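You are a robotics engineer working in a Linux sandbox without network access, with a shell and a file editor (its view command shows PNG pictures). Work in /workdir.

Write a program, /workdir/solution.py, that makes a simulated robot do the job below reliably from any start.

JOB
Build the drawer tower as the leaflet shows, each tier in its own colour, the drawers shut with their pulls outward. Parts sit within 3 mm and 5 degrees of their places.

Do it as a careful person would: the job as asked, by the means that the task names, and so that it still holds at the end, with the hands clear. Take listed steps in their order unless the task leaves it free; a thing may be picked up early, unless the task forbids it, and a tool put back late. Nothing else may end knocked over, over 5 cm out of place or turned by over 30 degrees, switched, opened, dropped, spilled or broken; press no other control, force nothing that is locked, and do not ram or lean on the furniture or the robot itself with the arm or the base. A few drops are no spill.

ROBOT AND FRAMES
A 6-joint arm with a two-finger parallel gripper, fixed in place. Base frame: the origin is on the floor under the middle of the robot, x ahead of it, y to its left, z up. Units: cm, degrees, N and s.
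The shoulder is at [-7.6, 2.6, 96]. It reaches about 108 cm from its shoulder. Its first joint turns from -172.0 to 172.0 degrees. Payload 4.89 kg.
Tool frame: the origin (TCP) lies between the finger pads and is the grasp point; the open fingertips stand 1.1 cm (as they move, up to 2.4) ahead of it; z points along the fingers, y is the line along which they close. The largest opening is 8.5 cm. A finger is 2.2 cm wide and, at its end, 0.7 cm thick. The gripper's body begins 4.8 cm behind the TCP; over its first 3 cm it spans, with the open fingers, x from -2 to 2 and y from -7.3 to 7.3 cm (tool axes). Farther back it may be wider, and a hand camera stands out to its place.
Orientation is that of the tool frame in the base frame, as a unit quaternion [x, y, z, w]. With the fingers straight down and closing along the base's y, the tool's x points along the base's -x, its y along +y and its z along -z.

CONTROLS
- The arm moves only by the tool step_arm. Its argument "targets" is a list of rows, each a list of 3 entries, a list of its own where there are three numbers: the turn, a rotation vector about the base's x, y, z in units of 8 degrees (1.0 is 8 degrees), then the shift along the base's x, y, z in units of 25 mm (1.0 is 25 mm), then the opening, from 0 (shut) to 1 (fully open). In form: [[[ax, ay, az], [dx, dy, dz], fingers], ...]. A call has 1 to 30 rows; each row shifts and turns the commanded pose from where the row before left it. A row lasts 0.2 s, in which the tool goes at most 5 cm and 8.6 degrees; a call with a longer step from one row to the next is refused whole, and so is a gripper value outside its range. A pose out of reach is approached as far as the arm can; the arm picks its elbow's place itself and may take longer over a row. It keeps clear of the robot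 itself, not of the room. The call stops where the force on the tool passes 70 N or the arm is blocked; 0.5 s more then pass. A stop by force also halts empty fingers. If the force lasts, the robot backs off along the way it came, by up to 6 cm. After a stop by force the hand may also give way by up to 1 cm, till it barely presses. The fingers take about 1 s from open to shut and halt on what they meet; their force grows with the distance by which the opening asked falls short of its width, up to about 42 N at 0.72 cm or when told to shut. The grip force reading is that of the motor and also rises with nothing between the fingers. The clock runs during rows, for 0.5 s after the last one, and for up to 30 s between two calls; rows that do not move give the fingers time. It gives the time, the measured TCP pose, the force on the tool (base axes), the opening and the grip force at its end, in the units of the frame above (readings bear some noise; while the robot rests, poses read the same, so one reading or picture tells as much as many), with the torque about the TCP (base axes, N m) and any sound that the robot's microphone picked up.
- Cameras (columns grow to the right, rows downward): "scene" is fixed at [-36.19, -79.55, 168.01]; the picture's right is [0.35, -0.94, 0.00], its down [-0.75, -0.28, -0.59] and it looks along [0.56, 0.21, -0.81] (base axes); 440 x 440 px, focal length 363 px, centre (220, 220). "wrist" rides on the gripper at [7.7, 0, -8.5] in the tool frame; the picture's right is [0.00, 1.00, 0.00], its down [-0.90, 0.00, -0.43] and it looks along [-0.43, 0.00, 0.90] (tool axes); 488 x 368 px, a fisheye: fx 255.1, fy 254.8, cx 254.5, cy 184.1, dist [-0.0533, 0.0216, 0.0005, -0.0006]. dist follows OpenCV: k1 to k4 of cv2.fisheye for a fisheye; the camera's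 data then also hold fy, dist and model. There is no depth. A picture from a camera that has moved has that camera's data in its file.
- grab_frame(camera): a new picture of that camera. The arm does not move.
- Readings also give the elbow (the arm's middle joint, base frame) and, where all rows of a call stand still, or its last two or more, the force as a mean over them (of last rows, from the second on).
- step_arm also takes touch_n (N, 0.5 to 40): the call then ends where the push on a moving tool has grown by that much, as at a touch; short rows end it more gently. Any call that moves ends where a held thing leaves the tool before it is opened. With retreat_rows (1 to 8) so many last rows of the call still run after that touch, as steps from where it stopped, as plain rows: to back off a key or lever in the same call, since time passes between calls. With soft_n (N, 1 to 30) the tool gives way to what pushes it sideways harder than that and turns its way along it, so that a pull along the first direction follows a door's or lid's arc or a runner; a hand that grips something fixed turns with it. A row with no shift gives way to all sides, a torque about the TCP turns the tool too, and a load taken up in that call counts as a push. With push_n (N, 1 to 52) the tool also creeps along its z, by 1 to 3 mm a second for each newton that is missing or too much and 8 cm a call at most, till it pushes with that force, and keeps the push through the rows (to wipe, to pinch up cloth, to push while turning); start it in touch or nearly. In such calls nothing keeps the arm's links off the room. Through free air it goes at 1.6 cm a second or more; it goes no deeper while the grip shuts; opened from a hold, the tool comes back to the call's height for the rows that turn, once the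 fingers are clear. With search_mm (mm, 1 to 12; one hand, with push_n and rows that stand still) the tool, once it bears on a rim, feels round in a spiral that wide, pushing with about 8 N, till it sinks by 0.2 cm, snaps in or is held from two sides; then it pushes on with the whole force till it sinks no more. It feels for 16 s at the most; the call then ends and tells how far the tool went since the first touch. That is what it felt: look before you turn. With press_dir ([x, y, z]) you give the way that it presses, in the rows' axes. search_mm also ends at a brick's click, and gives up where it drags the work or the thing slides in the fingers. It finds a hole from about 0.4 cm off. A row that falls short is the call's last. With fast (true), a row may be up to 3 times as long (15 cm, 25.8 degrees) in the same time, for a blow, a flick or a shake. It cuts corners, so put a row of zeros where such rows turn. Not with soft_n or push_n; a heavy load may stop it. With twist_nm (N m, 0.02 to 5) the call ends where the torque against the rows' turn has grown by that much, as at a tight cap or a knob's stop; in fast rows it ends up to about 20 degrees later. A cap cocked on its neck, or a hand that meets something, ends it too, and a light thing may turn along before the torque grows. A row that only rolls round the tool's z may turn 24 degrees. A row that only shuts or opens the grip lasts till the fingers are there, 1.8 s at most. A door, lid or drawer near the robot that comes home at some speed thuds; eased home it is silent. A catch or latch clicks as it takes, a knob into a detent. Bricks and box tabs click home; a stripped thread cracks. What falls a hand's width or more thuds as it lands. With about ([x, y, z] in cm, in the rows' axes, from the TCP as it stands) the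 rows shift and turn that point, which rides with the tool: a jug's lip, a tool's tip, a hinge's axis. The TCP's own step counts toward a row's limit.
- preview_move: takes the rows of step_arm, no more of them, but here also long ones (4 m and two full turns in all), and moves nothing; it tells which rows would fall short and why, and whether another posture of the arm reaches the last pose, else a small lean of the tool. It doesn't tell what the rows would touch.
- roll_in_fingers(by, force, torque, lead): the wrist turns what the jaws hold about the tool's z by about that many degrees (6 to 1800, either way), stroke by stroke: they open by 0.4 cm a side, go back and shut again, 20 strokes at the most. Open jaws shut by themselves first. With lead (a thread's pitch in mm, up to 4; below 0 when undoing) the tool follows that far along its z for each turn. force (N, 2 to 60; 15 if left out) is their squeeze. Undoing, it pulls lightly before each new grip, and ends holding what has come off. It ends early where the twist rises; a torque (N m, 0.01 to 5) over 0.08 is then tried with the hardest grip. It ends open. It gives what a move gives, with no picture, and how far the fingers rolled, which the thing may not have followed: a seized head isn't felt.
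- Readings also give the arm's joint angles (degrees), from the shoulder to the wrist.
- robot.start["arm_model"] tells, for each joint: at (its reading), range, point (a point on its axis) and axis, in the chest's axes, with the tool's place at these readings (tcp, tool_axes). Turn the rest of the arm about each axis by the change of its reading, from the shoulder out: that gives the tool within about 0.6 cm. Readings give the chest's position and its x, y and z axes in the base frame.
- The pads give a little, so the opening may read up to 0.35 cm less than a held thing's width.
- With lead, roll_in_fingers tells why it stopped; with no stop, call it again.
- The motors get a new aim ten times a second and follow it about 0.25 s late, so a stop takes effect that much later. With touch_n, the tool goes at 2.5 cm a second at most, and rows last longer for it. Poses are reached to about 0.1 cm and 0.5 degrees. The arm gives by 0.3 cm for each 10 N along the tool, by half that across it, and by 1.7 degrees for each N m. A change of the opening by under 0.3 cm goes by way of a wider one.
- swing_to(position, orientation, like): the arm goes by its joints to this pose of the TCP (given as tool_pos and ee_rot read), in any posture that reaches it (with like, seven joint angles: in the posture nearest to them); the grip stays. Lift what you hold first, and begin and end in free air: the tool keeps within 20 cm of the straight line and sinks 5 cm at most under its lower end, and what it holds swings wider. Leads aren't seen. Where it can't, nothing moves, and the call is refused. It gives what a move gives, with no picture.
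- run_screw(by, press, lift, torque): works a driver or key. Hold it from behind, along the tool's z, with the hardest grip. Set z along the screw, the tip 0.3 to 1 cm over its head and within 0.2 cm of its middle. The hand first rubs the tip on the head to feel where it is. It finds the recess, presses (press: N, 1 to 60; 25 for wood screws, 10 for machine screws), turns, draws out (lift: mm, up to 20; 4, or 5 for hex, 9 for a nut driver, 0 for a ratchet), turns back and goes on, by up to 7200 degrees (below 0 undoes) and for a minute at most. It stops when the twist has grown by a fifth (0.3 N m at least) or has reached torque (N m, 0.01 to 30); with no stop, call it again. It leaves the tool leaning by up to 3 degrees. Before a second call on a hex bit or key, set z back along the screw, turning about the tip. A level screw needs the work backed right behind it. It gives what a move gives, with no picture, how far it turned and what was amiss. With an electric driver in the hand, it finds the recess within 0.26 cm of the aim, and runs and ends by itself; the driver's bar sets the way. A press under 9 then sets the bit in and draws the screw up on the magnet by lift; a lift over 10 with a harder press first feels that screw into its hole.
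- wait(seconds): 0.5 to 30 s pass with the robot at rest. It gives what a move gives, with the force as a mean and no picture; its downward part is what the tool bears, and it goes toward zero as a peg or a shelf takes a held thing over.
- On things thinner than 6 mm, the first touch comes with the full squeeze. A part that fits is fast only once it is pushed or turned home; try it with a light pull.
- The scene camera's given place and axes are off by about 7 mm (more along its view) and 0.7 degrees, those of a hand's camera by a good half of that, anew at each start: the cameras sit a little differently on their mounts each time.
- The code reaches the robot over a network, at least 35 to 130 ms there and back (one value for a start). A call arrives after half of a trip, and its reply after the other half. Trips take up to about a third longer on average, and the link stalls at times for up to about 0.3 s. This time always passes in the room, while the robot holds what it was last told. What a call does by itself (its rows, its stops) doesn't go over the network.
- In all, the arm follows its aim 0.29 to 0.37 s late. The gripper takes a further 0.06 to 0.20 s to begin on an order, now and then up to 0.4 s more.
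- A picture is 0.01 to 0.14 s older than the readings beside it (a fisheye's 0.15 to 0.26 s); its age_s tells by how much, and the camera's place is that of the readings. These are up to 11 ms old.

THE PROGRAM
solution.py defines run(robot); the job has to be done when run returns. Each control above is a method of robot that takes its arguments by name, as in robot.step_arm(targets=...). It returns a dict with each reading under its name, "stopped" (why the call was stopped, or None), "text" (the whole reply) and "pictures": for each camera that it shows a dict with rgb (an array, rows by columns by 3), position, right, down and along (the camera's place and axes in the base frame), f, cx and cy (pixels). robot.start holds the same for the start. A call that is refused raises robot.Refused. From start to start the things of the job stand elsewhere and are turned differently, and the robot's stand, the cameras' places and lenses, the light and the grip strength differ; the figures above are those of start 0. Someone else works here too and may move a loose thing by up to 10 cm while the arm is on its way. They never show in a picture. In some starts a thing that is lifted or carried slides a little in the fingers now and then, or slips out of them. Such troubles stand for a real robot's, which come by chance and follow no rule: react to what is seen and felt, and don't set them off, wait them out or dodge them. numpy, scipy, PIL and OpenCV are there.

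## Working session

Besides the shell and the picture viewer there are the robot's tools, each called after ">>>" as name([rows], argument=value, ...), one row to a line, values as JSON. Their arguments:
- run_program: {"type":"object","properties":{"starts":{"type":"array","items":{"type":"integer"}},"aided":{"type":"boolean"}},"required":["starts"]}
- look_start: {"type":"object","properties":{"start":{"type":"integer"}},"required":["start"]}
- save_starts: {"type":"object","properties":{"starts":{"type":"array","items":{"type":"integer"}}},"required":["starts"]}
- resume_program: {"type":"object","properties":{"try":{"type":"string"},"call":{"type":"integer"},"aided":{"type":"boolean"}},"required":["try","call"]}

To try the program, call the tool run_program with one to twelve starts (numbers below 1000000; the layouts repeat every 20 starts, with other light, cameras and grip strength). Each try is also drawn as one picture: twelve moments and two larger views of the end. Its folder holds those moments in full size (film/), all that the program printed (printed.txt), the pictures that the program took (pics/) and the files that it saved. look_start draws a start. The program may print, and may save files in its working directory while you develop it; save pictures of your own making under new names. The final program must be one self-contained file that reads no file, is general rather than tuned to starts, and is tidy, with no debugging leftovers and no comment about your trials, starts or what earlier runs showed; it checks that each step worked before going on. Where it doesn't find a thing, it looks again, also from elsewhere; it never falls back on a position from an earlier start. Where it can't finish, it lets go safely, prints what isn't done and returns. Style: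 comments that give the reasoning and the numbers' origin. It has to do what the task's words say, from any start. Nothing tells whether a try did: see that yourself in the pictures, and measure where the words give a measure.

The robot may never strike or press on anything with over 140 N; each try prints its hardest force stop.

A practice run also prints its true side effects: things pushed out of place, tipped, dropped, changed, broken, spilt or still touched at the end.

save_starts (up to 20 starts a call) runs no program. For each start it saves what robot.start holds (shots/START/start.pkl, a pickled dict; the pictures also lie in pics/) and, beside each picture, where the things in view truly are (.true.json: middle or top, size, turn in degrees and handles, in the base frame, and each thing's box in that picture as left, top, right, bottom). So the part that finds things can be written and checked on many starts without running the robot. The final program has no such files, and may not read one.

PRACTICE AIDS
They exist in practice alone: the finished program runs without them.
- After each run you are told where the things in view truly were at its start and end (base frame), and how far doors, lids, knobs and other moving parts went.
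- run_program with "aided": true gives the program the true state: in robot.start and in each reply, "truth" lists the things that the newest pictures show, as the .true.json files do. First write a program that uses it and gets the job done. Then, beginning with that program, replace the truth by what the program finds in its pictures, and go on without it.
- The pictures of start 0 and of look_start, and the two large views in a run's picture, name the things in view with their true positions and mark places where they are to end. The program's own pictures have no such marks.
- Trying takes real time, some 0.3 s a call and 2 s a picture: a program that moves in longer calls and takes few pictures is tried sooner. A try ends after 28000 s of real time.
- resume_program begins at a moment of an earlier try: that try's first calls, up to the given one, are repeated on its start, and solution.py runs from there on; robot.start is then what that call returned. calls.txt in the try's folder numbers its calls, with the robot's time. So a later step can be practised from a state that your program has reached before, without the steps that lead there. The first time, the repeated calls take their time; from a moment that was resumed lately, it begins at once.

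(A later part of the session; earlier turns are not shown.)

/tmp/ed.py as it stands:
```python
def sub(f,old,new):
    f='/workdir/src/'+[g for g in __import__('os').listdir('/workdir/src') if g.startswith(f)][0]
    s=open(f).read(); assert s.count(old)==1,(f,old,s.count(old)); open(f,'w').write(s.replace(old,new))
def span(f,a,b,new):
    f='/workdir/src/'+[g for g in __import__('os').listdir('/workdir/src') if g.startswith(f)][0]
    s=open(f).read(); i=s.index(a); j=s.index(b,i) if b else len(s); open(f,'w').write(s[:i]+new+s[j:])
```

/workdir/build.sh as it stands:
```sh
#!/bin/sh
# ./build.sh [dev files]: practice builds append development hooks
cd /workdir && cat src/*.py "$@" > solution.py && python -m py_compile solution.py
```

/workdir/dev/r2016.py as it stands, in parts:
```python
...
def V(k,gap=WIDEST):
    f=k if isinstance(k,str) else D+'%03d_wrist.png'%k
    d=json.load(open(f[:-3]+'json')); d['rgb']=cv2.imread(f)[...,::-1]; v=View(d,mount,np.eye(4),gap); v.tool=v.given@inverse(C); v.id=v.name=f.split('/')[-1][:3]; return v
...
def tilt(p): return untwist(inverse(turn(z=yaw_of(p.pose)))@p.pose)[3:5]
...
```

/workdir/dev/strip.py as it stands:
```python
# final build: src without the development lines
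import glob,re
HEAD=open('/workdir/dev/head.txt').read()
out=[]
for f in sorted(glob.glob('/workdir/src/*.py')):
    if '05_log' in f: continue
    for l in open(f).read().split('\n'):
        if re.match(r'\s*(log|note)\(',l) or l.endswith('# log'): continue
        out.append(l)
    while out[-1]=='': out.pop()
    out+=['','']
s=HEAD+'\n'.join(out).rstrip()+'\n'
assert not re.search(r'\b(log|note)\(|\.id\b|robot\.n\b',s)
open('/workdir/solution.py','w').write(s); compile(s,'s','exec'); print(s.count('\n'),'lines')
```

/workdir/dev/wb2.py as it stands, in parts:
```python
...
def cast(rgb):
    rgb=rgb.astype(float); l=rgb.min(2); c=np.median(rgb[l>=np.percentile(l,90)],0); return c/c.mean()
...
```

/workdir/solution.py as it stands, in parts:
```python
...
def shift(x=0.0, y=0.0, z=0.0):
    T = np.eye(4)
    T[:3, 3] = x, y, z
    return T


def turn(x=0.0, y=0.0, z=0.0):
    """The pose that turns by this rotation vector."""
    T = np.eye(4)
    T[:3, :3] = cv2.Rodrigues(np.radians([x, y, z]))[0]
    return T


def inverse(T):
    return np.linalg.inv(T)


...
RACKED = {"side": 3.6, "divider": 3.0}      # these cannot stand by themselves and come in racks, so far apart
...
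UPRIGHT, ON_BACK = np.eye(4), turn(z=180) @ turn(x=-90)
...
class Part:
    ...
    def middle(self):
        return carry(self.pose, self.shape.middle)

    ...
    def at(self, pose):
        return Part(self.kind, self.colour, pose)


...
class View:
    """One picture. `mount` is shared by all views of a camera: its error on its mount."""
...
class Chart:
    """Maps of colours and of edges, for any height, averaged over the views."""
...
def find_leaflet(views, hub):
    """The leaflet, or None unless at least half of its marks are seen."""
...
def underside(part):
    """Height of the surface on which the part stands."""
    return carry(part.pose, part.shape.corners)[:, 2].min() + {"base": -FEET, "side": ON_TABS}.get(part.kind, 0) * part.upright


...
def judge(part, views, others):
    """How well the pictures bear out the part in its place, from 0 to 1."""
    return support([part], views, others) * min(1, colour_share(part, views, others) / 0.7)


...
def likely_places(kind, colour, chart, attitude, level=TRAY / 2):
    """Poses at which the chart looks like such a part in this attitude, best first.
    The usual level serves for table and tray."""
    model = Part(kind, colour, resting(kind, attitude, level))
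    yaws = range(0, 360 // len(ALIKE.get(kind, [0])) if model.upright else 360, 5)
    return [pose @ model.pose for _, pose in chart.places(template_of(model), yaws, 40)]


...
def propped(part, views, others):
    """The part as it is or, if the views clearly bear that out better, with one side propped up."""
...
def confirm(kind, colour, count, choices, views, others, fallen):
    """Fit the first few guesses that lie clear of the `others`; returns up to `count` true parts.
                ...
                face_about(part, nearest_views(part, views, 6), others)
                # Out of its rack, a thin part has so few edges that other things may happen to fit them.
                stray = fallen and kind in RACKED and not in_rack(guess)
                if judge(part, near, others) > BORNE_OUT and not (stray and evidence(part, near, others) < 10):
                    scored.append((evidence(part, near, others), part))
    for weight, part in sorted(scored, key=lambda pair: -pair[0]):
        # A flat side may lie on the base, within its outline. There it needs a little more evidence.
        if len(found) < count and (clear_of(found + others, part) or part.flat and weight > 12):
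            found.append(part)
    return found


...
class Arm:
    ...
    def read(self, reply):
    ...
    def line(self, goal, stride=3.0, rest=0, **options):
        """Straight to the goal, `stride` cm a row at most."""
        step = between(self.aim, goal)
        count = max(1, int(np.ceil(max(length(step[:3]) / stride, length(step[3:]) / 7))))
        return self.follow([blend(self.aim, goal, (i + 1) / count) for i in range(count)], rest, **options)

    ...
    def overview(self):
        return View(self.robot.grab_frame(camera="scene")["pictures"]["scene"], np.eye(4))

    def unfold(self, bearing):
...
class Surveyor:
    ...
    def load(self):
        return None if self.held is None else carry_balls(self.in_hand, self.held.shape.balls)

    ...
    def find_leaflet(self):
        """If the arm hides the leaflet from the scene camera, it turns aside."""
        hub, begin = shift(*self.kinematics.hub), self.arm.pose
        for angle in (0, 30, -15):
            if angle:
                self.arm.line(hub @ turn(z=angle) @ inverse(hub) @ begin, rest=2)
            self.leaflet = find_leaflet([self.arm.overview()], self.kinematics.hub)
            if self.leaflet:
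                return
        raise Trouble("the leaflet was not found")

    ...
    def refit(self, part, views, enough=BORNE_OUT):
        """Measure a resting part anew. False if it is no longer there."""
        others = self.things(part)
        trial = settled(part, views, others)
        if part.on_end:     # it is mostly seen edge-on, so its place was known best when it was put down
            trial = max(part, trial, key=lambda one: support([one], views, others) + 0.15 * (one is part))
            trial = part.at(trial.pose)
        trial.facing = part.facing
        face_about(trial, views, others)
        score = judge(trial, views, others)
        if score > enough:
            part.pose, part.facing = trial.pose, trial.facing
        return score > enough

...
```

```bash
cd /workdir && sed -n 120,184p src/20_shapes.py && cat src/65_grips.py && cat dev/r2016.py
```

```text
                               (1.03, 5.5, -0.12, 4.3, FACE, 3)]),
    # A side's origin lies under its body, between the lower tabs. The tabs are chamfered, so they look slimmer.
    "side": Shape([(-0.435, 0.435, -4.95, 4.95, 0, WALL - ROUNDED)]
                  + mirrored([(-0.18, 0.18, 3.02, 4.06, WALL - ROUNDED, WALL + 0.68), (-0.2, 0.2, 0.85, 1.95, -0.7, 0)], 1)),
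    "divider": Shape([(-0.14, 0.14, -4.3, 4.3, 0, 3.68)]),
    "wide drawer": drawer(5.94, RIBS),
    "small drawer": drawer(2.86),
    # The cup's upright corners are well rounded, so they are cut back.
    "cup": Shape([(-2.12, 2.12, -2.12, 2.12, 0, 6.2 - ROUNDED)],
                 [(-1.89, 1.89, -1.89, 1.89, 0.25, 7)] + mirrored(mirrored([(2, 3, 2, 3, -1, 7)], 0), 1), taper=0.08),
    # The leaflet is an A3 sheet with a stand behind it. Room is spared for the scene camera's or hand camera's error.
    "sheet": Shape([(-21, 21, 0, 0.3, 0, 29.7)]),
    "leaflet from afar": Shape([(-22.5, 22.5, -1.5, 3, 0, 31.2)]),
    "leaflet": Shape([(-21.6, 21.6, -0.4, 3, 0, 30.3)]),
}

# What the kit holds, in the order in which it is looked for: large and hard to mistake first.
# A deck's few edges would also fit the top, but not the other way round.
KIT = [("base", "pink", 1), ("top", "blue", 1), ("deck", "blue", 1), ("deck", "white", 1),
       ("wide drawer", "pink", 1), ("small drawer", "blue", 2), ("small drawer", "white", 2),
       ("cup", "pink", 1), ("side", "blue", 2), ("side", "white", 2), ("side", "pink", 2),
       ("divider", "yellow", 2)]

PLATES = ("base", "deck", "top")
RACKED = {"side": 3.6, "divider": 3.0}      # these cannot stand by themselves and come in racks, so far apart

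# Turns about z that leave a part looking and fitting the same.
ALIKE = {"side": (0, 180), "divider": (0, 180), "cup": (0, 90, 180, 270)}

# How parts may come to lie after a fall. Their upper side is toward -y, where the hand comes from.
UPRIGHT, ON_BACK = np.eye(4), turn(z=180) @ turn(x=-90)
TUMBLED = {"small drawer": [ON_BACK, turn(y=90) @ ON_BACK, turn(y=-90) @ ON_BACK, turn(y=180)],
           "wide drawer": [ON_BACK], "cup": [ON_BACK],
           "side": [turn(x=90), turn(y=-90)]}       # on its end, and flat


class Part:
    def __init__(self, kind, colour, pose):
        self.kind, self.colour, self.shape, self.pose = kind, colour, SHAPES[kind], pose
        self.facing = 0.0       # how much speaks for this end being the front
        self.place = None       # in the tower's frame, once it is built in

    def __str__(self):
        return f"{self.colour} {self.kind}"

    @property
    def middle(self):
        return carry(self.pose, self.shape.middle)

    @property
    def upright(self):
        return tilt_of(self.pose) < 45

    @property
    def on_end(self):
        return self.kind == "side" and abs(self.pose[2, 1]) > 0.7

    @property
    def flat(self):
        return self.kind == "side" and abs(self.pose[2, 0]) > 0.7

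    def at(self, pose):
        return Part(self.kind, self.colour, pose)


# ---------------------------------------------------------------------------
# Where the parts belong, and where they can be held.
# ---------------------------------------------------------------------------

def floor_of(tier):
    """Height above the table of the surface on which tier 0, 1, 2 or the top's load (3) stands."""
    return FEET + tier * TIER + PLATE


DRAWER_Y = -0.15    # shut, as the leaflet's view from above shows it: 1 mm short of the back wall
SMALL_X = 3.1       # midway between the deck's middle rib and a side

WIDE_PLACE = shift(0, DRAWER_Y, floor_of(0))

# The leaflet's steps 1 to 11: kind, colour and place in the tower's frame.
STEPS = [
    ("base", "pink", shift(z=FEET)),
    *[("side", "pink", shift(x, 0, floor_of(0))) for x in (-SIDE_X, SIDE_X)],
    ("wide drawer", "pink", WIDE_PLACE),
    *[("divider", "yellow", shift(x, DRAWER_Y, floor_of(0) + 0.28)) for x in (-GROOVE_X, GROOVE_X)],
    ("deck", "white", shift(z=FEET + TIER)),
    *[("side", "white", shift(x, 0, floor_of(1))) for x in (-SIDE_X, SIDE_X)],
    ("deck", "blue", shift(z=FEET + 2 * TIER)),
    *[("side", "blue", shift(x, 0, floor_of(2))) for x in (-SIDE_X, SIDE_X)],
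    ("top", "blue", shift(z=FEET + 3 * TIER)),
    *[("small drawer", colour, shift(x, DRAWER_Y, floor_of(tier)))
      for tier, colour in ((1, "white"), (2, "blue")) for x in (-SMALL_X, SMALL_X)],
    ("cup", "pink", shift(3.265, 2.09, floor_of(3))),
]

# For each kind: the lowest point that the fingertips may reach (x, y, z), the axis along which the
# fingers close, the width between them, and a cost for being off balance.
BACK_WALL = [(x, 4.815, 1.9, "y", 0.37, abs(x) / 2) for x in (0, -3, 3)]
HOLDS = {
    "base": BACK_WALL,
    "deck": BACK_WALL,
    "top": [(0.86, 1.25, 0.9, "x", 0.34, 0), (0.86, -1.85, 0.9, "x", 0.34, 0.3), (2.9, -0.29, 0.9, "y", 0.34, 0.8),
            (-1.3, 4.455, 0.9, "y", 0.31, 2), (-1.3, -4.455, 0.9, "y", 0.31, 2)],
    "side": [(0, y, 1.8, "x", 0.87, abs(y) / 2) for y in (0, -2.5, 2.5)],
    "divider": [(0, y, 2.25, "x", 0.3, abs(y)) for y in (0, -2, 2)],
    "wide drawer": [(0, -4.54, 2.87, "y", 0.25, 0), (-3.9, -4.54, 2.0, "y", 0.25, 2), (3.9, -4.54, 2.0, "y", 0.25, 2),
                    (0, 4.54, 2.0, "y", 0.25, 0), (-5.84, 0, 2.0, "x", 0.25, 1), (5.84, 0, 2.0, "x", 0.25, 1)],
    # The higher hold passes over a tray's rim.
    "small drawer": [(0, y, z, "x", 5.8, abs(y) / 6 + 2 * (z - 1.3)) for y in (0, -3.2, 3.2) for z in (1.3, 1.9)]
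                    + [(x, 4.54, 2.0, "y", 0.25, 2 + abs(x)) for x in (0, -0.9, 0.9)]
                    + [(0, -4.54, 2.87, "y", 0.25, 2.5),
                       (-2.755, 0, 2.0, "x", 0.25, 1.5), (2.755, 0, 2.0, "x", 0.25, 1.5)],
    "cup": [(0, 0, 3.2, axis, 4.2, 0) for axis in "xy"],
}

# A side that lies flat is pinched across its height by the fingertips' corners, which fit between its lower tabs.
# A quarter turn of the hand then stands it on its end, where the other holds can be reached.
# Where there is no room for that, upright fingers take it by one of those tabs and lay it down in the open first.
FLAT_SIDE = (-0.3, 0, WALL / 2, "z", WALL, 0)
BY_TAB = [(x, y, WALL / 2 - 0.35, "z", WALL + 0.7, cost) for x, cost in ((-0.25, 2), (-0.1, 3)) for y in (-1.4, 1.4)]
ON_FACE = (0.435, 0, WALL / 2, "z", 2.0, 0)     # not a hold: two fingertips that press on it, to drag it

PEEP = 5.0      # gap through which the camera sees a part between the fingers
BALANCED = 4.1  # a drawer that stands out less than this has its weight on the deck
HEADROOM = 7.0  # the hand rises so far to come clear of a side
# How far a part must rise to be out of its rack, and how far it sinks into its place in the tower.
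LIFT = {"side": 6.5, "divider": 4.5, "base": 3, "deck": 3, "top": 3, "wide drawer": 3, "small drawer": 3, "cup": 3}
LEAD_IN = {"side": 0.7, "divider": 3.87, "deck": 0.7, "top": 0.7, "wide drawer": 4.6, "cup": 1.6}


class Grip:
    """The tool's pose in a part's frame, with the fingers' gap when holding it, coming to it and leaving it.

    The hand leans only about the line along which the fingers close. Where that does not reach a far side,
    the fingers come askew by `tip` and so tip the side, as far as its tabs' play in the rack allows.
    """

    def __init__(self, hold, heading, lean, tip=0):
        x, y, z, axis, self.width, cost = hold
        self.cost = cost + abs(lean) / 10 + abs(tip) / 2 + (lean > 30) / 2     # from low down, the camera sees less
        tabs = 1.4 * (hold is FLAT_SIDE)
        self.open, self.let_go = min(WIDEST, self.width + tabs + 1.6 + abs(tip) / 8), self.width + tabs + 1.0
        # The tips move ahead as they close, so the shut fingers decide. Leaning, one of their corners dips.
        fingers = pointing(heading, lean) @ shift(z=-tip_ahead(self.width))
        if axis == "z":
            self.tool = shift(x, y, z) @ turn(y=90) @ fingers @ shift(-1.1 * np.sign(lean))
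        else:
            self.tool = shift(x, y, z + 1.1 * abs(np.sin(np.radians(lean)))) @ fingers
        self.taking = turn(y=tip) @ self.tool


@functools.cache
def grips_for(kind):
    """All grips, best first."""
    def too_deep(grip):     # a box that reaches in behind the pads makes the fingers curl
        points = carry(inverse(grip.tool), SHAPES[kind].points)
        return grip.width > 1 and (points[np.abs(points[:, 0]) < 2, 2] < tip_ahead(grip.width) - 4.5).any()

    tips = range(-12, 13, 4) if kind == "side" else [0]
    leans = range(-170, 181, 10) if kind in TUMBLED and kind != "side" else range(-50, 51, 10)
    grips = [Grip(hold, (90 if hold[3] == "x" else 0) + side, lean, tip)
             for hold in HOLDS[kind] for side in (0, 180) for lean in leans for tip in tips]
    if kind == "side":
        grips += [Grip(FLAT_SIDE, heading, lean) for heading in (90, 270) for lean in (-45, -37, -53, 37)]
        grips += [Grip(hold, heading, lean) for hold in BY_TAB for heading in (90, 270) for lean in (0, -25, 25)]
    return sorted(itertools.filterfalse(too_deep, grips), key=lambda grip: grip.cost)


exec(open('/workdir/dev/lib.py').read())
def log(*a): print(*a)
D='runs/067_start2016/pics/'; mount=np.eye(4)
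C=shift(7.7,0,-8.5); C[:3,:3]=Rotation.from_matrix(np.column_stack([[0,1,0],[-.9,0,-.43],[-.43,0,.9]])).as_matrix()
def V(k,gap=WIDEST):
    f=k if isinstance(k,str) else D+'%03d_wrist.png'%k
    d=json.load(open(f[:-3]+'json')); d['rgb']=cv2.imread(f)[...,::-1]; v=View(d,mount,np.eye(4),gap); v.tool=v.given@inverse(C); v.id=v.name=f.split('/')[-1][:3]; return v
def P(kind,colour,m,yaw,level):
    p=Part(kind,colour,turn(z=yaw)); p.pose=shift(m[0]-p.middle[0],m[1]-p.middle[1],75)@p.pose; p.pose=levelled(p,level); return p
if os.path.exists('/tmp/m2016.npy'): mount[:]=np.load('/tmp/m2016.npy')
else:
    ps=[P('base','pink',(35.6,-57.3),-8,0),P('wide drawer','pink',(61,-48.3),-47,.5),P('deck','white',(58.8,-26.7),-47,.5),P('deck','blue',(70.6,-39.2),-47,.5),P('small drawer','white',(52.8,-64.8),-79,0),P('small drawer','blue',(21.4,-68.6),135,.5),P('small drawer','blue',(15.3,-62.5),135,.5)]
    vs=[V(f) for f in sorted(glob.glob(D+'*wrist.png'))[1:14]]
    calibrate(ps,vs[:8],(6,5,4,3,2),1e-3)
    for v in vs[8:]: align(v,ps)
    calibrate(ps,vs,(4,3,2,2),1e-3); print(untwist(mount),[round(float(support(ps,[v],[])),2) for v in vs]); np.save('/tmp/m2016.npy',mount)
def tilt(p): return untwist(inverse(turn(z=yaw_of(p.pose)))@p.pose)[3:5]
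if len(sys.argv)<2:
  for ks,h in (((549,551,553),546),((578,580,582),592),((595,597,599),608),((611,613,615),625)):
    vs=[V(k) for k in ks]; ch=Chart(vs,np.array([24,-52,0]),9,0.3)
    p=confirm('small drawer','blue',1,[likely_places('small drawer','blue',ch,UPRIGHT)[:1]],vs,[],True)[0]
    v=[V(h,7.4)]; t=settled(p,v,[]); q=propped(t,v,[])
    f=p.at(p.pose); fit([f],vs,[],resting_frame(f),(.3,.3,.3,3,3,2),(0,0,.3,5,5,0))
    print('##',h,'found',tilt(p),round(judge(p,vs,[]),2),'free',tilt(f),round(judge(f,vs,[]),2),'| close',round(judge(t,v,[]),2),'propped',tilt(q),round(judge(q,v,[]),2),round(underside(q),2))
  pickle.dump((t.pose,q.pose),open('/tmp/p2016.pk','wb'))
```

```bash
cd /workdir && sed -n 330,617p src/80_builder.py
```

```text
            part.pose = self.datum(part.kind, part.place) @ part.place @ twist(error)
            self.loose.append(part)
        raise Trouble(f"the {part} is not in its place")

    def leans(self, side, views):
        """Has this built side tipped outward? The back wall keeps it from tipping inward."""
        sign, others = np.sign(side.place[0, 3]), self.things(side)
        hinge = self.tower @ shift(*side.place[:3, 3]) @ shift(sign * side.shape.high[0])
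        scores = []
        for lean, span in ((0, 0), (13, 3), (19, 3)):
            trial = side.at(hinge @ turn(y=sign * lean) @ inverse(hinge) @ side.pose)
            fit([trial], views, others, hinge, (0.06, 0.1, 0.05, 1e-3, 0.5 + span, 0.4), (0, 0, 0, 0, span, 0), (3, 2, 2))
            scores.append(support([trial], views, others))
        log("  side", views[0].id, side, np.round(scores, 2), "LEANS" * bool(max(scores) > scores[0] + 0.15))
        return max(scores) > scores[0] + 0.15

    def straighten(self, side):
        """Push the side's upper edge with the shut fingers till it is 1 mm from upright; it leans out by 1.5 cm at most."""
        arm, sign = self.arm, np.sign(side.place[0, 3])
        spot = self.tower @ shift(*side.place[:3, 3]) @ shift(sign * (side.shape.high[0] + 0.1 + 1.1), 0, 3.8 + tip_ahead(0))
        outward, up = shift(*sign * 1.9 * self.tower[:3, 0]), np.array([0, 0, 4])
        homes = [spot @ pointing(heading) for heading in (0, 180)]
        home = next((home for home in homes if self.free_line(outward @ home, up, 0, self.things())), None)
        if home is None:
            raise Trouble(f"the {side} leans and cannot be reached")
        arm.set_fingers(0)
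        self.go(shift(*up) @ outward @ home)
        if arm.line(outward @ home, stride=0.5, touch_n=4):
            arm.line(home, stride=0.2, rest=1, touch_n=3)
        log("  straightened", arm.stopped, arm.force, between(home, arm.pose))
        arm.line(shift(*up) @ outward @ home, stride=1.0)

    def check_sides(self, place):
        """A side that was tipped by over 10 degrees stays so, and would miss the slots of the plate for this place."""
        below = place @ shift(z=-WALL)
        for last in (False, False, True):
            views = self.face_tower(below[2, 3] + 2)
            self.datum("side", below, views)
            tipped = [side for side in self.tier_at(below) if side.kind == "side" and self.leans(side, views)]
            if not tipped:
                return
            if last:
                raise Trouble(f"the {tipped[0]} does not stand upright")
            for side in tipped:
                self.straighten(side)

    def inspect(self):
        """Work on the tower may have jarred a drawer, so see that all are shut."""
        for tier in range(3):
            drawers = [part for part in self.built if "drawer" in part.kind and abs(part.place[2, 3] - floor_of(tier)) < 1]
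            for attempt in range(4):
                views = self.face_tower(floor_of(tier) + 2, (0, 25, -25, 0)[attempt])
                errors = [self.measure_error(part, views) for part in drawers]
                # Drawers are pushed to 1 mm, and within 3 mm they count as shut.
                ajar = [part for part, error in zip(drawers, errors) if error is None or error[1] < -0.2]
                if not ajar:
                    break
                for part in ajar:
                    self.shut(part)
            else:
                raise Trouble(f"the {ajar[0]} is not seen to be shut")

    def measure_lean(self, base, top):
        """How far the top is shifted and turned against the base, both measured in one picture."""
        views = self.face_tower(floor_of(1) + 2)
        self.datum("deck", shift(z=floor_of(1)), views)
        seen = [part.at(part.pose) for part in (base, top)]
        for trial, part in zip(seen, (base, top)):
            fit([trial], views, self.things(part), trial.pose,
                (0.3, 0.3, 1e-3, 1e-3, 1e-3, 1), (0.35, 0.35, 0, 0, 0, 0), (3, 2, 2))
        log("  lean", views[0].id, untwist(inverse(seen[0].pose) @ seen[1].pose))
        return untwist(inverse(seen[0].pose) @ seen[1].pose) * (1, 1, 0, 0, 0, 1)

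    def true_up(self):
        """Pushing the drawers in takes up the play of the six joints, mostly backward, by up to 3 mm in all.
        So the fingers take the top by its rim and draw it over the base again."""
        arm = self.arm
        base, top = (next(part for part in self.built if part.kind == kind) for kind in ("base", "top"))
        for limit in (0.1, 0.18, None):
            # The tiers in between lag behind the top, so that is to end half a millimetre ahead.
            lean = self.measure_lean(base, top) + (0, 0.05, 0, 0, 0, 0)
            grip = next((grip for grip in grips_for("top")
                         if abs(grip.tool[1, 1]) > 0.9 and self.can_take(top, grip, self.things(top))), None)
            final = limit is None or grip is None
            if np.hypot(lean[0], abs(lean[1]) + SIDE_X * np.radians(abs(lean[5]))) < (0.3 if final else limit):
                return
            if final:
                raise Trouble("the tower's top does not stand right over its base")
            self.go(self.hover_over(top, grip))
            self.datum("cup", top.place @ shift(z=PLATE), [self.look()])
            most = np.array([0.2, 0.33, 0, 0, 0, 1])
            goal = top.pose @ twist(-lean.clip(-most, most))
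            self.reach_for(top.at(goal), grip)
            along, _, down = untwist(inverse(top.pose @ grip.tool) @ arm.pose)[:3]
            arm.set_fingers(0)
            arm.follow([], 2)
            arm.settle(goal @ grip.tool @ shift(along, 0, down), within=0.04)
            log("  trued", arm.gap, arm.force, between(goal @ grip.tool @ shift(along, 0, down), arm.pose))
            arm.set_fingers(grip.open)
            arm.follow([], 1)
            arm.line(shift(z=5) @ arm.aim, stride=1.0)

    # --- The steps ---

    def site_base(self, base):
        for site in self.tower_sites(base):
            plan = self.plan([base], site, self.can_lower)
            if plan:
                self.pick(*plan[:2])
                self.set_down(site)
                self.loose.remove(base)
                base.place = STEPS[0][2]
                self.built.append(base)
                return
        drawers = sorted((part for part in self.loose if part.kind == "small drawer"),
                         key=lambda part: length(part.middle[:2] - self.workplace))
        if not any(self.restage([drawer]) for drawer in drawers):
            raise Trouble("there is no free place for the base")

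    def restage(self, parts, goal=None):
        """Stand one of the parts in the open: out of the way, or turned so that one grip serves from there
        to the goal. False if there is no way to."""
        for spot in self.resting_places(parts[0]):
            if goal is None or self.plan([parts[0].at(spot)], goal, self.can_build, but=parts[:1]):
                plan = self.plan(parts, spot, self.can_lower)
                if plan:
                    self.pick(*plan[:2])
                    self.lay_down(plan[2])
                    return True
        return False

    def drag(self, side):
        """Draw a side that lies flat into the open. False if there is no need or no way to."""
        arm, plan = self.arm, self.plan_drag(side)
        log("drag", side, side.middle, plan and between(side.pose, plan[1][-1]))
        if plan is None:
            return False
        press, way = plan
        arm.set_fingers(press.width)
        self.go(shift(z=2) @ side.pose @ press.tool)
        if self.lower(3, 3):
            log("  pressed", between(side.pose @ press.tool, arm.pose), arm.force)
            height = shift(z=between(side.pose @ press.tool, arm.pose)[2])
            poses = [height @ blend(a, b, third / 3) @ press.tool for a, b in zip(way, way[1:]) for third in (1, 2, 3)]
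            arm.follow(poses, push_n=5, press_dir=[0, 0, -1])       # the pads hold better than the table does
            log("  dragged", between(way[-1] @ press.tool, arm.pose), arm.force, arm.stopped)
        self.loose.remove(side)     # it may have come off what propped it up, so it has to be found anew
        arm.aim = arm.pose
        arm.line(shift(z=3) @ arm.aim, stride=1.0)
        self.look_around(arm.pose[:3, 3])
        return True

    def add(self, kind, colour, place):
        parts = [part for part in self.loose if (part.kind, part.colour) == (kind, colour)]
        if not parts:
            raise Trouble(f"no {colour} {kind} was found")
        if kind == "base":
            return self.site_base(parts[0])
        goal = self.datum(kind, place) @ place
        lying = [part for part in parts if not part.upright and not part.on_end]    # these are stood up first
        if any(part.flat and self.drag(part) or self.restage([part], goal) or self.restage([part]) for part in lying):
            return
        if kind in PLATES:
            self.check_sides(place)
        if kind == "small drawer":      # with the drawer right before it, the hand hides the tower
            self.datum(kind, place, self.face_tower(place[2, 3] + 2))
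        plan = self.plan([part for part in parts if part not in lying], goal, self.can_build)
        # A grip that has failed twice is only tried again if there is no other way.
        if (plan is None or self.failed.count(plan[1]) >= 2) and self.restage(parts, goal):
            return
        if plan is None:        # it may have been mistaken, so it has to be found anew
            self.loose.remove(parts[0])
            self.look_around(parts[0].middle)
            raise Trouble(f"the {parts[0]} cannot be reached")
        part, grip, way = plan
        log("plan", part, round(grip.cost, 1), self.kinematics.joints(part.pose @ grip.taking), self.kinematics.joints(way @ grip.tool))
        self.pick(part, grip)
        (self.slide_in if kind == "small drawer" else self.seat)(place @ inverse(goal) @ way)

    def next_step(self):
        if len(self.built) < len(STEPS):    # the last part may have dropped into its place
            self.add(*STEPS[len(self.built)])

    # --- When something has gone wrong ---

    def put_aside(self):
        """Put the held part back into its rack, or down in the open, so that it can be taken anew."""
        for spot in self.resting_places(self.held):
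            if in_rack(self.held.at(spot)) or all(length(between(spot, tried)[:2]) > 6 for tried in self.barred):
                way = self.way_round(self.held, self.grip, spot, self.can_lower, self.things())
                if way is not None:
                    self.barred.append(spot)
                    self.lay_down(way)
                    return self.barred.clear()
        raise Trouble(f"there is nowhere to put the {self.held}")

    def search_tower(self, kind, colour, place, views):
        """The part that comes next is missing. It may have dropped into its place or onto it, or lie on the plate."""
        others = self.things()
        tries = [Part(kind, colour, shift(z=z) @ self.datum(kind, place) @ place) for z in (0, LEAD_IN[kind])]
        for part in tries:
            fit([part], views, others, part.pose, (1, 1, 0.05, 1, 1, 5), (1.3, 1.3, 0, 0, 0, 8))
        part = max(tries, key=lambda part: evidence(part, views, others))
        log("  on tower", views[0].id, part, round(judge(part, views, others), 2), untwist(inverse(self.tower @ place) @ part.pose))
        if judge(part, views, others) > 0.75 and part is tries[0]:
            part.place = place
            self.built.append(part)
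            self.check_built(part, views)
        elif judge(part, views, others) > 0.75:
            self.loose.append(part)
        elif kind == "side":
            guesses = likely_places(kind, colour, Chart(views, self.tower[:3, 3], 12, 0.3), TUMBLED[kind][1], place[2, 3])
            self.loose += confirm(kind, colour, 1, [guesses], views, others, fallen=True)

    def recover(self):
        """Empty the hand and find out anew how things stand."""
        arm, spot = self.arm, self.arm.pose[:3, 3]
        if self.held and not arm.holding:
            self.held = None
            arm.set_fingers(self.grip.let_go)
        if self.paths.room(arm.pose, arm.gap, self.things(), self.load(), arm.joints) < 1:
            with contextlib.suppress(Trouble):      # as far as the arm reaches
                arm.line(shift(z=4) @ arm.pose, stride=0.5, touch_n=8)
        if self.held:
            self.put_aside()
        self.look_around(spot)      # first, as a dropped part may hide some of the tower
        if len(self.built) == 1:    # someone may have moved the bare base
            base = self.built[0]
            if not self.refit(base, self.look_at(base.middle, 26, [0, 30, -30]), enough=0.5):
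                self.vacated.append(self.built.pop())
                self.look_around(base.middle)
        if self.built:
            kind, colour, place = STEPS[min(len(self.built), len(STEPS) - 1)]
            views = self.face_tower(place[2, 3], 25) + self.face_tower(place[2, 3], -25)
            try:
                self.measure_built(self.tier_at(place), self.built, views)
            finally:
                if kind in LEAD_IN and (kind, colour) in self.lacking():
                    self.search_tower(kind, colour, place, views)
        self.search()

    def persist(self, action, mend=lambda: None):
        """Carry out the action; after trouble, mend things and try again."""
        for attempt in range(self.TRIES):
            try:
                if attempt:
                    mend()
                return action()
            except (Trouble, self.robot.Refused) as trouble:
                print(f"Trouble: {trouble}.")
                log("TROUBLE", trouble, "call", self.robot.n, self.arm.reply["time"])
                note(self, "t%02d%d.st" % (len(self.built), attempt))
            self.troubles += 1
            if self.troubles >= 2 * self.TRIES:     # then something is amiss that more tries will not mend
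                raise Trouble("too much has gone wrong")
        raise Trouble(f"{self.TRIES} tries in a row failed")

    def build(self):
        if not self.surveyed:
            self.persist(self.take_stock)
        for _ in range(3 * len(STEPS)):     # a part may have to be stood aside first
            if len(self.built) == len(STEPS):
                note(self, "s18.st")
                try:
                    return self.persist(self.inspect)
                finally:
                    self.persist(self.true_up)
            log("STEP", len(self.built), STEPS[len(self.built)][:2], self.arm.reply["time"], "call", self.robot.n)
            note(self, "s%02d.st" % len(self.built))
            self.persist(self.next_step, self.recover)
        raise Trouble("the work does not get on")

    def withdraw(self):
        """Lay down what is still held, in the open if the arm gets there, and take the hand away."""
        arm = self.arm
        if arm.holding:
            with contextlib.suppress(Trouble, StopIteration):
                aside = next(self.resting_places(self.held)) - arm.pose @ self.in_hand
                self.go(shift(*aside[:2, 3], 3) @ arm.pose)
        if arm.holding:
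            self.lower(arm.pose[2, 3] - TABLE, 3)
            self.release()
            arm.line(shift(z=8) @ arm.aim, stride=1.0)
        self.held = None
        if self.leaflet:
            self.go(shift(*self.kinematics.spot(48, self.ahead, 108)) @ pointing(self.ahead))
```

```bash
cd /workdir && sed -n 1,110p src/75_planner.py; sed -n 1,40p src/40_vision.py
```

```text
# ---------------------------------------------------------------------------
# Choosing grips and places.
# ---------------------------------------------------------------------------

class Planner(Surveyor):
    def free_line(self, pose, way, gap, things, margin=0.15):
        """Is there room for the hand at the pose and on the straight way from it?"""
        return all(self.paths.room(shift(*way * share) @ pose, gap, things, enough=margin) >= margin
                   for share in np.linspace(0, 1, int(length(way) / 1.2) + 2))

    def reaches(self, tool):
        """Leaning by over 55 degrees, the hand would come too near the table. The last joint keeps a few
        degrees in hand, as a part may turn out to stand a little differently."""
        joints = self.kinematics.joints(tool) if tilt_of(tool) > 125 else None
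        return joints is not None and abs(joints[5]) < self.kinematics.limits[5, 1] - 3

    def way_out(self, part, grip):
        """The hand's way off a part, per cm of height:
        straight up, but along the fingers from one that may be open to the side."""
        along = (part.pose @ grip.taking)[:3, 2]
        return np.array([0, 0, 1]) if part.upright else along / along[2]

    def hover_over(self, part, grip, height=3.5):
        """The pose from which the part is looked at last, with the fingertips so far above it."""
        grasp = part.pose @ grip.taking
        rise = carry(part.pose, part.shape.corners)[:, 2].max() + height - carry(grasp, [0, 0, tip_ahead(grip.width)])[2]
        return shift(*self.way_out(part, grip) * rise) @ grasp

    def can_take(self, part, grip, things):
        grasp = part.pose @ grip.taking
        if not self.reaches(grasp):
            return False
        hover = self.hover_over(part, grip)
        # The fingers' links have corners that the balls leave out, and must not brush the tower.
        swept = [carry_balls(blend(grasp, hover, share), hand_balls(round(grip.open, 1))) for share in np.linspace(0, 1, 7)]
        return (self.paths.room(hover, max(grip.open, PEEP), things) > 1.0
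                and (part in self.built or clearance(np.vstack(swept), self.built[1:]) > 1.0)
                and self.free_line(grasp, hover[:3, 3] - grasp[:3, 3], grip.open, things, margin=0.3)
                and self.paths.room(grasp, grip.open, [part]) > 0.1)

    def can_lower(self, part, grip, goal, things):
        ways = np.unique([[0, 0, 1], self.way_out(part.at(goal), grip)], axis=0)
        return all(self.free_line(goal @ grip.tool, HEADROOM * way, grip.let_go, things) for way in ways)

    def left_out(self, grip, goal, things):
        """How far a drawer must still stand out when the hand lets go; None if it would tip out then."""
        for out in (2.8, 3.3, 3.8):
            if self.free_line(goal @ shift(y=-out) @ grip.tool, -8 * goal[:3, 1], grip.let_go, things, 0.3):
                return out
        return None

    def can_build(self, part, grip, goal, things):
        if part.kind == "small drawer":     # held across its front end, with the camera looking at the tower
            return (grip.width > 5 and grip.tool[1, 0] < 0 and grip.tool[1, 3] < -2
                    and self.left_out(grip, goal, things) is not None)
        return self.can_lower(part, grip, goal, things)

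    def way_round(self, part, grip, goal, can_put, things):
        """The goal, or one alike, at which the part can be put with this grip; None if there is none."""
        ways = [way for way in (goal @ turn(z=yaw) for yaw in ALIKE.get(part.kind, [0]))
                if self.reaches(way @ grip.tool) and can_put(part, grip, way, things)]
        # The wrist nearest to its middle has the camera on the robot's side.
        return min(ways, key=lambda way: abs(self.kinematics.joints(way @ grip.tool)[5]), default=None)

    def plan(self, parts, goal, can_put, but=(), also=()):
        """The best of the parts, a grip that serves both to take it and to put it at the goal, and that goal."""
        options = [(grip.cost + 1.5 * self.failed.count(grip) + self.kinematics.polar(part.middle)[0] / 100, part, grip)
                   for part in parts for grip in grips_for(part.kind)]
        for _, part, grip in sorted(options, key=lambda option: option[0]):
            if self.reaches(part.pose @ grip.taking):
                things = [*self.things(part, *but), *also]
                way = self.way_round(part, grip, goal, can_put, things)
                if way is not None and self.can_take(part, grip, things):
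                    return part, grip, way
        return None

    def level_ground(self, part):
        """See bare_spots. Of the places that parts have left, only those in which they came are known to be level."""
        vacated = [old for old in [*self.vacated, part]
                   if any(length(old.middle - first.middle) < 1 for first in self.surveyed)]
        return bare_spots(self.survey, self.kinematics.spot(65, self.ahead, 0), 50, self.surveyed, vacated)

    def open_places(self, part, cost_of, attitude=UPRIGHT, widest=180, farthest=86):
        """Poses in which the part would stand on a bare surface, clear of everything, cheapest first.

        They face the robot to within `widest` degrees. About 63 cm off the hub, the arm has most choice.
        """
        others, depth = self.things(part), self.level_ground(part)
        radius, bearing, askew = (axis.ravel() for axis in np.meshgrid(
            np.arange(48, farthest, 1.5), self.ahead + np.arange(-42, 42, 1.2), np.arange(-widest, widest + 1, 15)))
        low, high = np.sort(carry(attitude, part.shape.outline[0]), 0)
        outline = (np.linspace(low[0], high[0], 8)[:, None] + 1j * np.linspace(low[1], high[1], 6)).ravel()
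        middles = complex(*self.kinematics.hub[:2]) + radius * np.exp(1j * np.radians(bearing))
        yaws = bearing - 90 + askew
        points = middles[:, None] + outline * np.exp(1j * np.radians(yaws))[:, None]
        margin = depth(np.dstack([points.real, points.imag])).min(1)
        costs = (cost_of(np.c_[middles.real, middles.imag]) + np.abs(radius - 63) / 4 + np.abs(askew) / 12
                 - 1.5 * np.minimum(margin, 3))
        # On its end, a side topples if it so much as grazes a rim.
        left = margin > (1.6 if part.at(attitude).on_end else 0.4)
        while left.any():
            best = np.where(left, costs, np.inf).argmin()
            pose = levelled(part.at(shift(middles[best].real, middles[best].imag) @ turn(z=yaws[best]) @ attitude), 0)
            balls = carry_balls(pose, part.shape.balls)
            left[best] = False
            if clearance(balls, others) > 1.5 and clearance(balls, [self.leaflet], 10) >= 10:
                log("place", left.sum(), round(costs[best], 1), radius[best], round(bearing[best]), askew[best], round(margin[best], 1))
                yield pose
                left &= (np.abs(middles - middles[best]) > 2.5) | (np.abs(askew - askew[best]) > 15)

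# ---------------------------------------------------------------------------
# Measuring: the models' edges are fitted to the edges in the hand camera's pictures.
# ---------------------------------------------------------------------------

class View:
    """One picture. `mount` is shared by all views of a camera: its error on its mount."""

    PALM_ROWS = 45      # the palm takes up so many of the hand camera's lowest rows

    def __init__(self, picture, mount, tool=None, gap=WIDEST):
        self.lens, self.tool, self.mount = picture, tool, mount
        self.given = shift(*picture["position"])
        self.given[:3, :3] = Rotation.from_matrix(
            np.column_stack([picture["right"], picture["down"], picture["along"]])).as_matrix()
        rgb = picture["rgb"].astype(np.float32)
        self.image = cv2.GaussianBlur(rgb * (0.8 / np.percentile(rgb.max(2), 90)), (0, 0), 0.6)
        self.hand = np.vstack([finger_boxes(gap), PALM - [0, 0, 0.8]]) + [[[-0.12], [0.12]]]    # the palm's rim is cut back
        self.nudge = np.eye(4)      # this picture's own small error of pose

    @property
    def camera(self):
        return self.given @ self.mount @ self.nudge

    def imagined_from(self, tool):
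        """The same camera with the tool elsewhere, to tell what it would see."""
        view = copy.copy(self)
        view.tool, view.given = tool, tool @ inverse(self.tool) @ self.given
        return view

    def pixels(self, local):
        """Pinhole or fisheye projection of points in the camera's frame."""
        lens = self.lens
        if "dist" not in lens:
            return local[:, :2] / local[:, 2:].clip(1e-6) * lens["f"] + [lens["cx"], lens["cy"]]
        off = np.hypot(local[:, 0], local[:, 1]) + 1e-9
        angle = np.arctan2(off, local[:, 2])
        scale = angle * np.polyval([*lens["dist"][::-1], 1], angle ** 2) / off
        return local[:, :2] * scale[:, None] * [lens["f"], lens["fy"]] + [lens["cx"], lens["cy"]]

    def uncovered(self):
```

```bash
cd /workdir && cat > /tmp/e.py <<'EOF'
exec(open('dev/ed.py').read())
sub('60','''        return View(self.robot.grab_frame(camera="scene")["pictures"]["scene"], np.eye(4))
''','''        """The scene camera's picture without its colour cast. Its brightest tenth is white: the table and the leaflet."""
        picture = self.robot.grab_frame(camera="scene")["pictures"]["scene"]
        rgb = picture["rgb"].astype(np.float32)
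        white = np.median(rgb[rgb.min(2) >= np.percentile(rgb.min(2), 90)], 0)
        return View({**picture, "rgb": rgb * white.mean() / white}, np.eye(4))
''')
sub('70','''        hub, begin = shift(*self.kinematics.hub), self.arm.pose
        for angle in (0, 30, -15):
            if angle:
                self.arm.line(hub @ turn(z=angle) @ inverse(hub) @ begin, rest=2)
''','''        hub, begin = shift(*self.kinematics.hub), self.arm.pose
        for count, angle in enumerate((0, 30, -15, 0)):
            if count:
                self.arm.line(hub @ turn(z=angle) @ inverse(hub) @ begin, rest=2)
''')
sub('20','''        self.place = None       # in the tower's frame, once it is built in
''','''        self.place = None       # in the tower's frame, once it is built in
        self.fallen = False     # it was lost and found again, so it may not lie level
''')
sub('50','''            found.append(part)
    return found
''','''            part.fallen = fallen
            found.append(part)
    return found
''')
sub('70','''            trial = part.at(trial.pose)
        trial.facing = part.facing
''','''            trial = part.at(trial.pose)
        if part.fallen and part.upright and part.kind not in RACKED and judge(trial, views, others) < 0.8:
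            trial = propped(trial, views, others)       # a few degrees of tilt only show from close by
        trial.facing = part.facing
''')
EOF
python /tmp/e.py && grep -n "def rise_from\|def set_down" src/80_builder.py && ./build.sh && timeout 200 python dev/sim.py 14 | tail -1; python dev/strip.py && python dev/unused.py; diff old/final_067.py solution.py
```

```text
68:    def rise_from(self, part):
81:    def set_down(self, goal):
14 ok (array([63., -3.]), 0) robot s 725 cpu 44 [(0.0,), 0.0, 0.0, 0.0, 0.0, 0.0, 0.0, 0.0, 0.0, 0.0, 0.0, 0.0, 0.0, 1.5, 1.5, 0.5, 1.5, 1.0, 'true 2.0'] []
2562 lines
unused []
undefined set()
long []
299a300
>         self.fallen = False     # it was lost and found again, so it may not lie level
1098a1100
>             part.fallen = fallen
1320c1322,1326
<         return View(self.robot.grab_frame(camera="scene")["pictures"]["scene"], np.eye(4))
---
>         """The scene camera's picture without its colour cast. Its brightest tenth is white: the table and the leaflet."""
>         picture = self.robot.grab_frame(camera="scene")["pictures"]["scene"]
>         rgb = picture["rgb"].astype(np.float32)
>         white = np.median(rgb[rgb.min(2) >= np.percentile(rgb.min(2), 90)], 0)
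>         return View({**picture, "rgb": rgb * white.mean() / white}, np.eye(4))
1649,1650c1655,1656
<         for angle in (0, 30, -15):
<             if angle:
---
>         for count, angle in enumerate((0, 30, -15, 0)):
>             if count:
1696a1703,1704
>         if part.fallen and part.upright and part.kind not in RACKED and judge(trial, views, others) < 0.8:
>             trial = propped(trial, views, others)       # a few degrees of tilt only show from close by
```

```bash
cd /workdir && cat > /tmp/t.py <<'EOF'
import sys; sys.argv=['x','skip']
exec(open('/workdir/dev/r2016.py').read())
import time
class S(Surveyor):
    def __init__(s): s.leaflet=None; s.loose=[]; s.built=[]
for ks,h in (((549,551,553),546),((578,580,582),592),((611,613,615),625)):
    vs=[V(k) for k in ks]; ch=Chart(vs,np.array([24,-52,0]),9,0.3)
    p=confirm('small drawer','blue',1,[likely_places('small drawer','blue',ch,UPRIGHT)[:1]],vs,[],True)[0]
    t0=time.time(); ok=S().refit(p,[V(h,7.4)]); print('##',h,p.fallen,ok,tilt(p),p.upright,round(underside(p),2),round(time.time()-t0,1))
    ok=S().refit(p,vs[:2]); print('   far again',ok,tilt(p),round(underside(p),2))
    ok=S().refit(p,[]); print('   no views',ok)
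EOF
timeout 200 python /tmp/t.py 2>&1 | grep -v "^  guess\|^  refit" | tail -12
cat > /tmp/t2.py <<'EOF'
import importlib.util, json, glob, cv2, numpy as np
sp=importlib.util.spec_from_file_location('s','/workdir/solution.py'); s=importlib.util.module_from_spec(sp); sp.loader.exec_module(s)
for r in ('067_start2012','067_start2013','066_start2005'):
    f=sorted(glob.glob('runs/%s/pics/*scene.png'%r))[-1 if '2012' not in r else 1]
    d=json.load(open(f[:-3]+'json')); d['rgb']=cv2.imread(f)[...,::-1]
    class R:
        def grab_frame(self,camera): return {'pictures':{'scene':d}}
    a=object.__new__(s.Arm); a.robot=R(); v=a.overview()
    l=s.find_leaflet([v],np.array([-7.6,2.6,96.])); print(r,v.image.dtype,l and l.middle.round(1))
EOF
timeout 100 python /tmp/t2.py
```

```text
## 546 True True [ 7.   -1.08] True 74.88 0.7
   far again True [ 7.   -1.08] 75.0
Traceback (most recent call last):
  File "/tmp/t.py", line 11, in <module>
    ok=S().refit(p,[]); print('   no views',ok)
  File "/workdir/src/70_surveyor.py", line 258, in refit
    log("  refit", views[-1].id, part, round(score, 2), round(trial.facing, 1), between(part.pose, trial.pose))
                   ~~~~~^^^^
IndexError: list index out of range
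067_start2012 float32 [ 65.2 -84.6  88.1]
067_start2013 float32 [ 60.9 -85.7  88.1]
066_start2005 float32 [ 62.1 -80.4  88.1]
```

```bash
cd /workdir && cat > /tmp/t3.py <<'EOF'
import importlib.util, numpy as np
sp=importlib.util.spec_from_file_location('s','/workdir/solution.py'); s=importlib.util.module_from_spec(sp); sp.loader.exec_module(s)
class S(s.Surveyor):
    def __init__(s): s.leaflet=None; s.loose=[]; s.built=[]
for k in ('base','cup','small drawer'):
    p=s.Part(k,'pink',s.shift(30,-40,75)); p.fallen=True
    print(S().refit(p,[]))
EOF
python /tmp/t3.py && cp solution.py old/final_068.py && cp -r src old/src_068
```

```text
False
False
False
```

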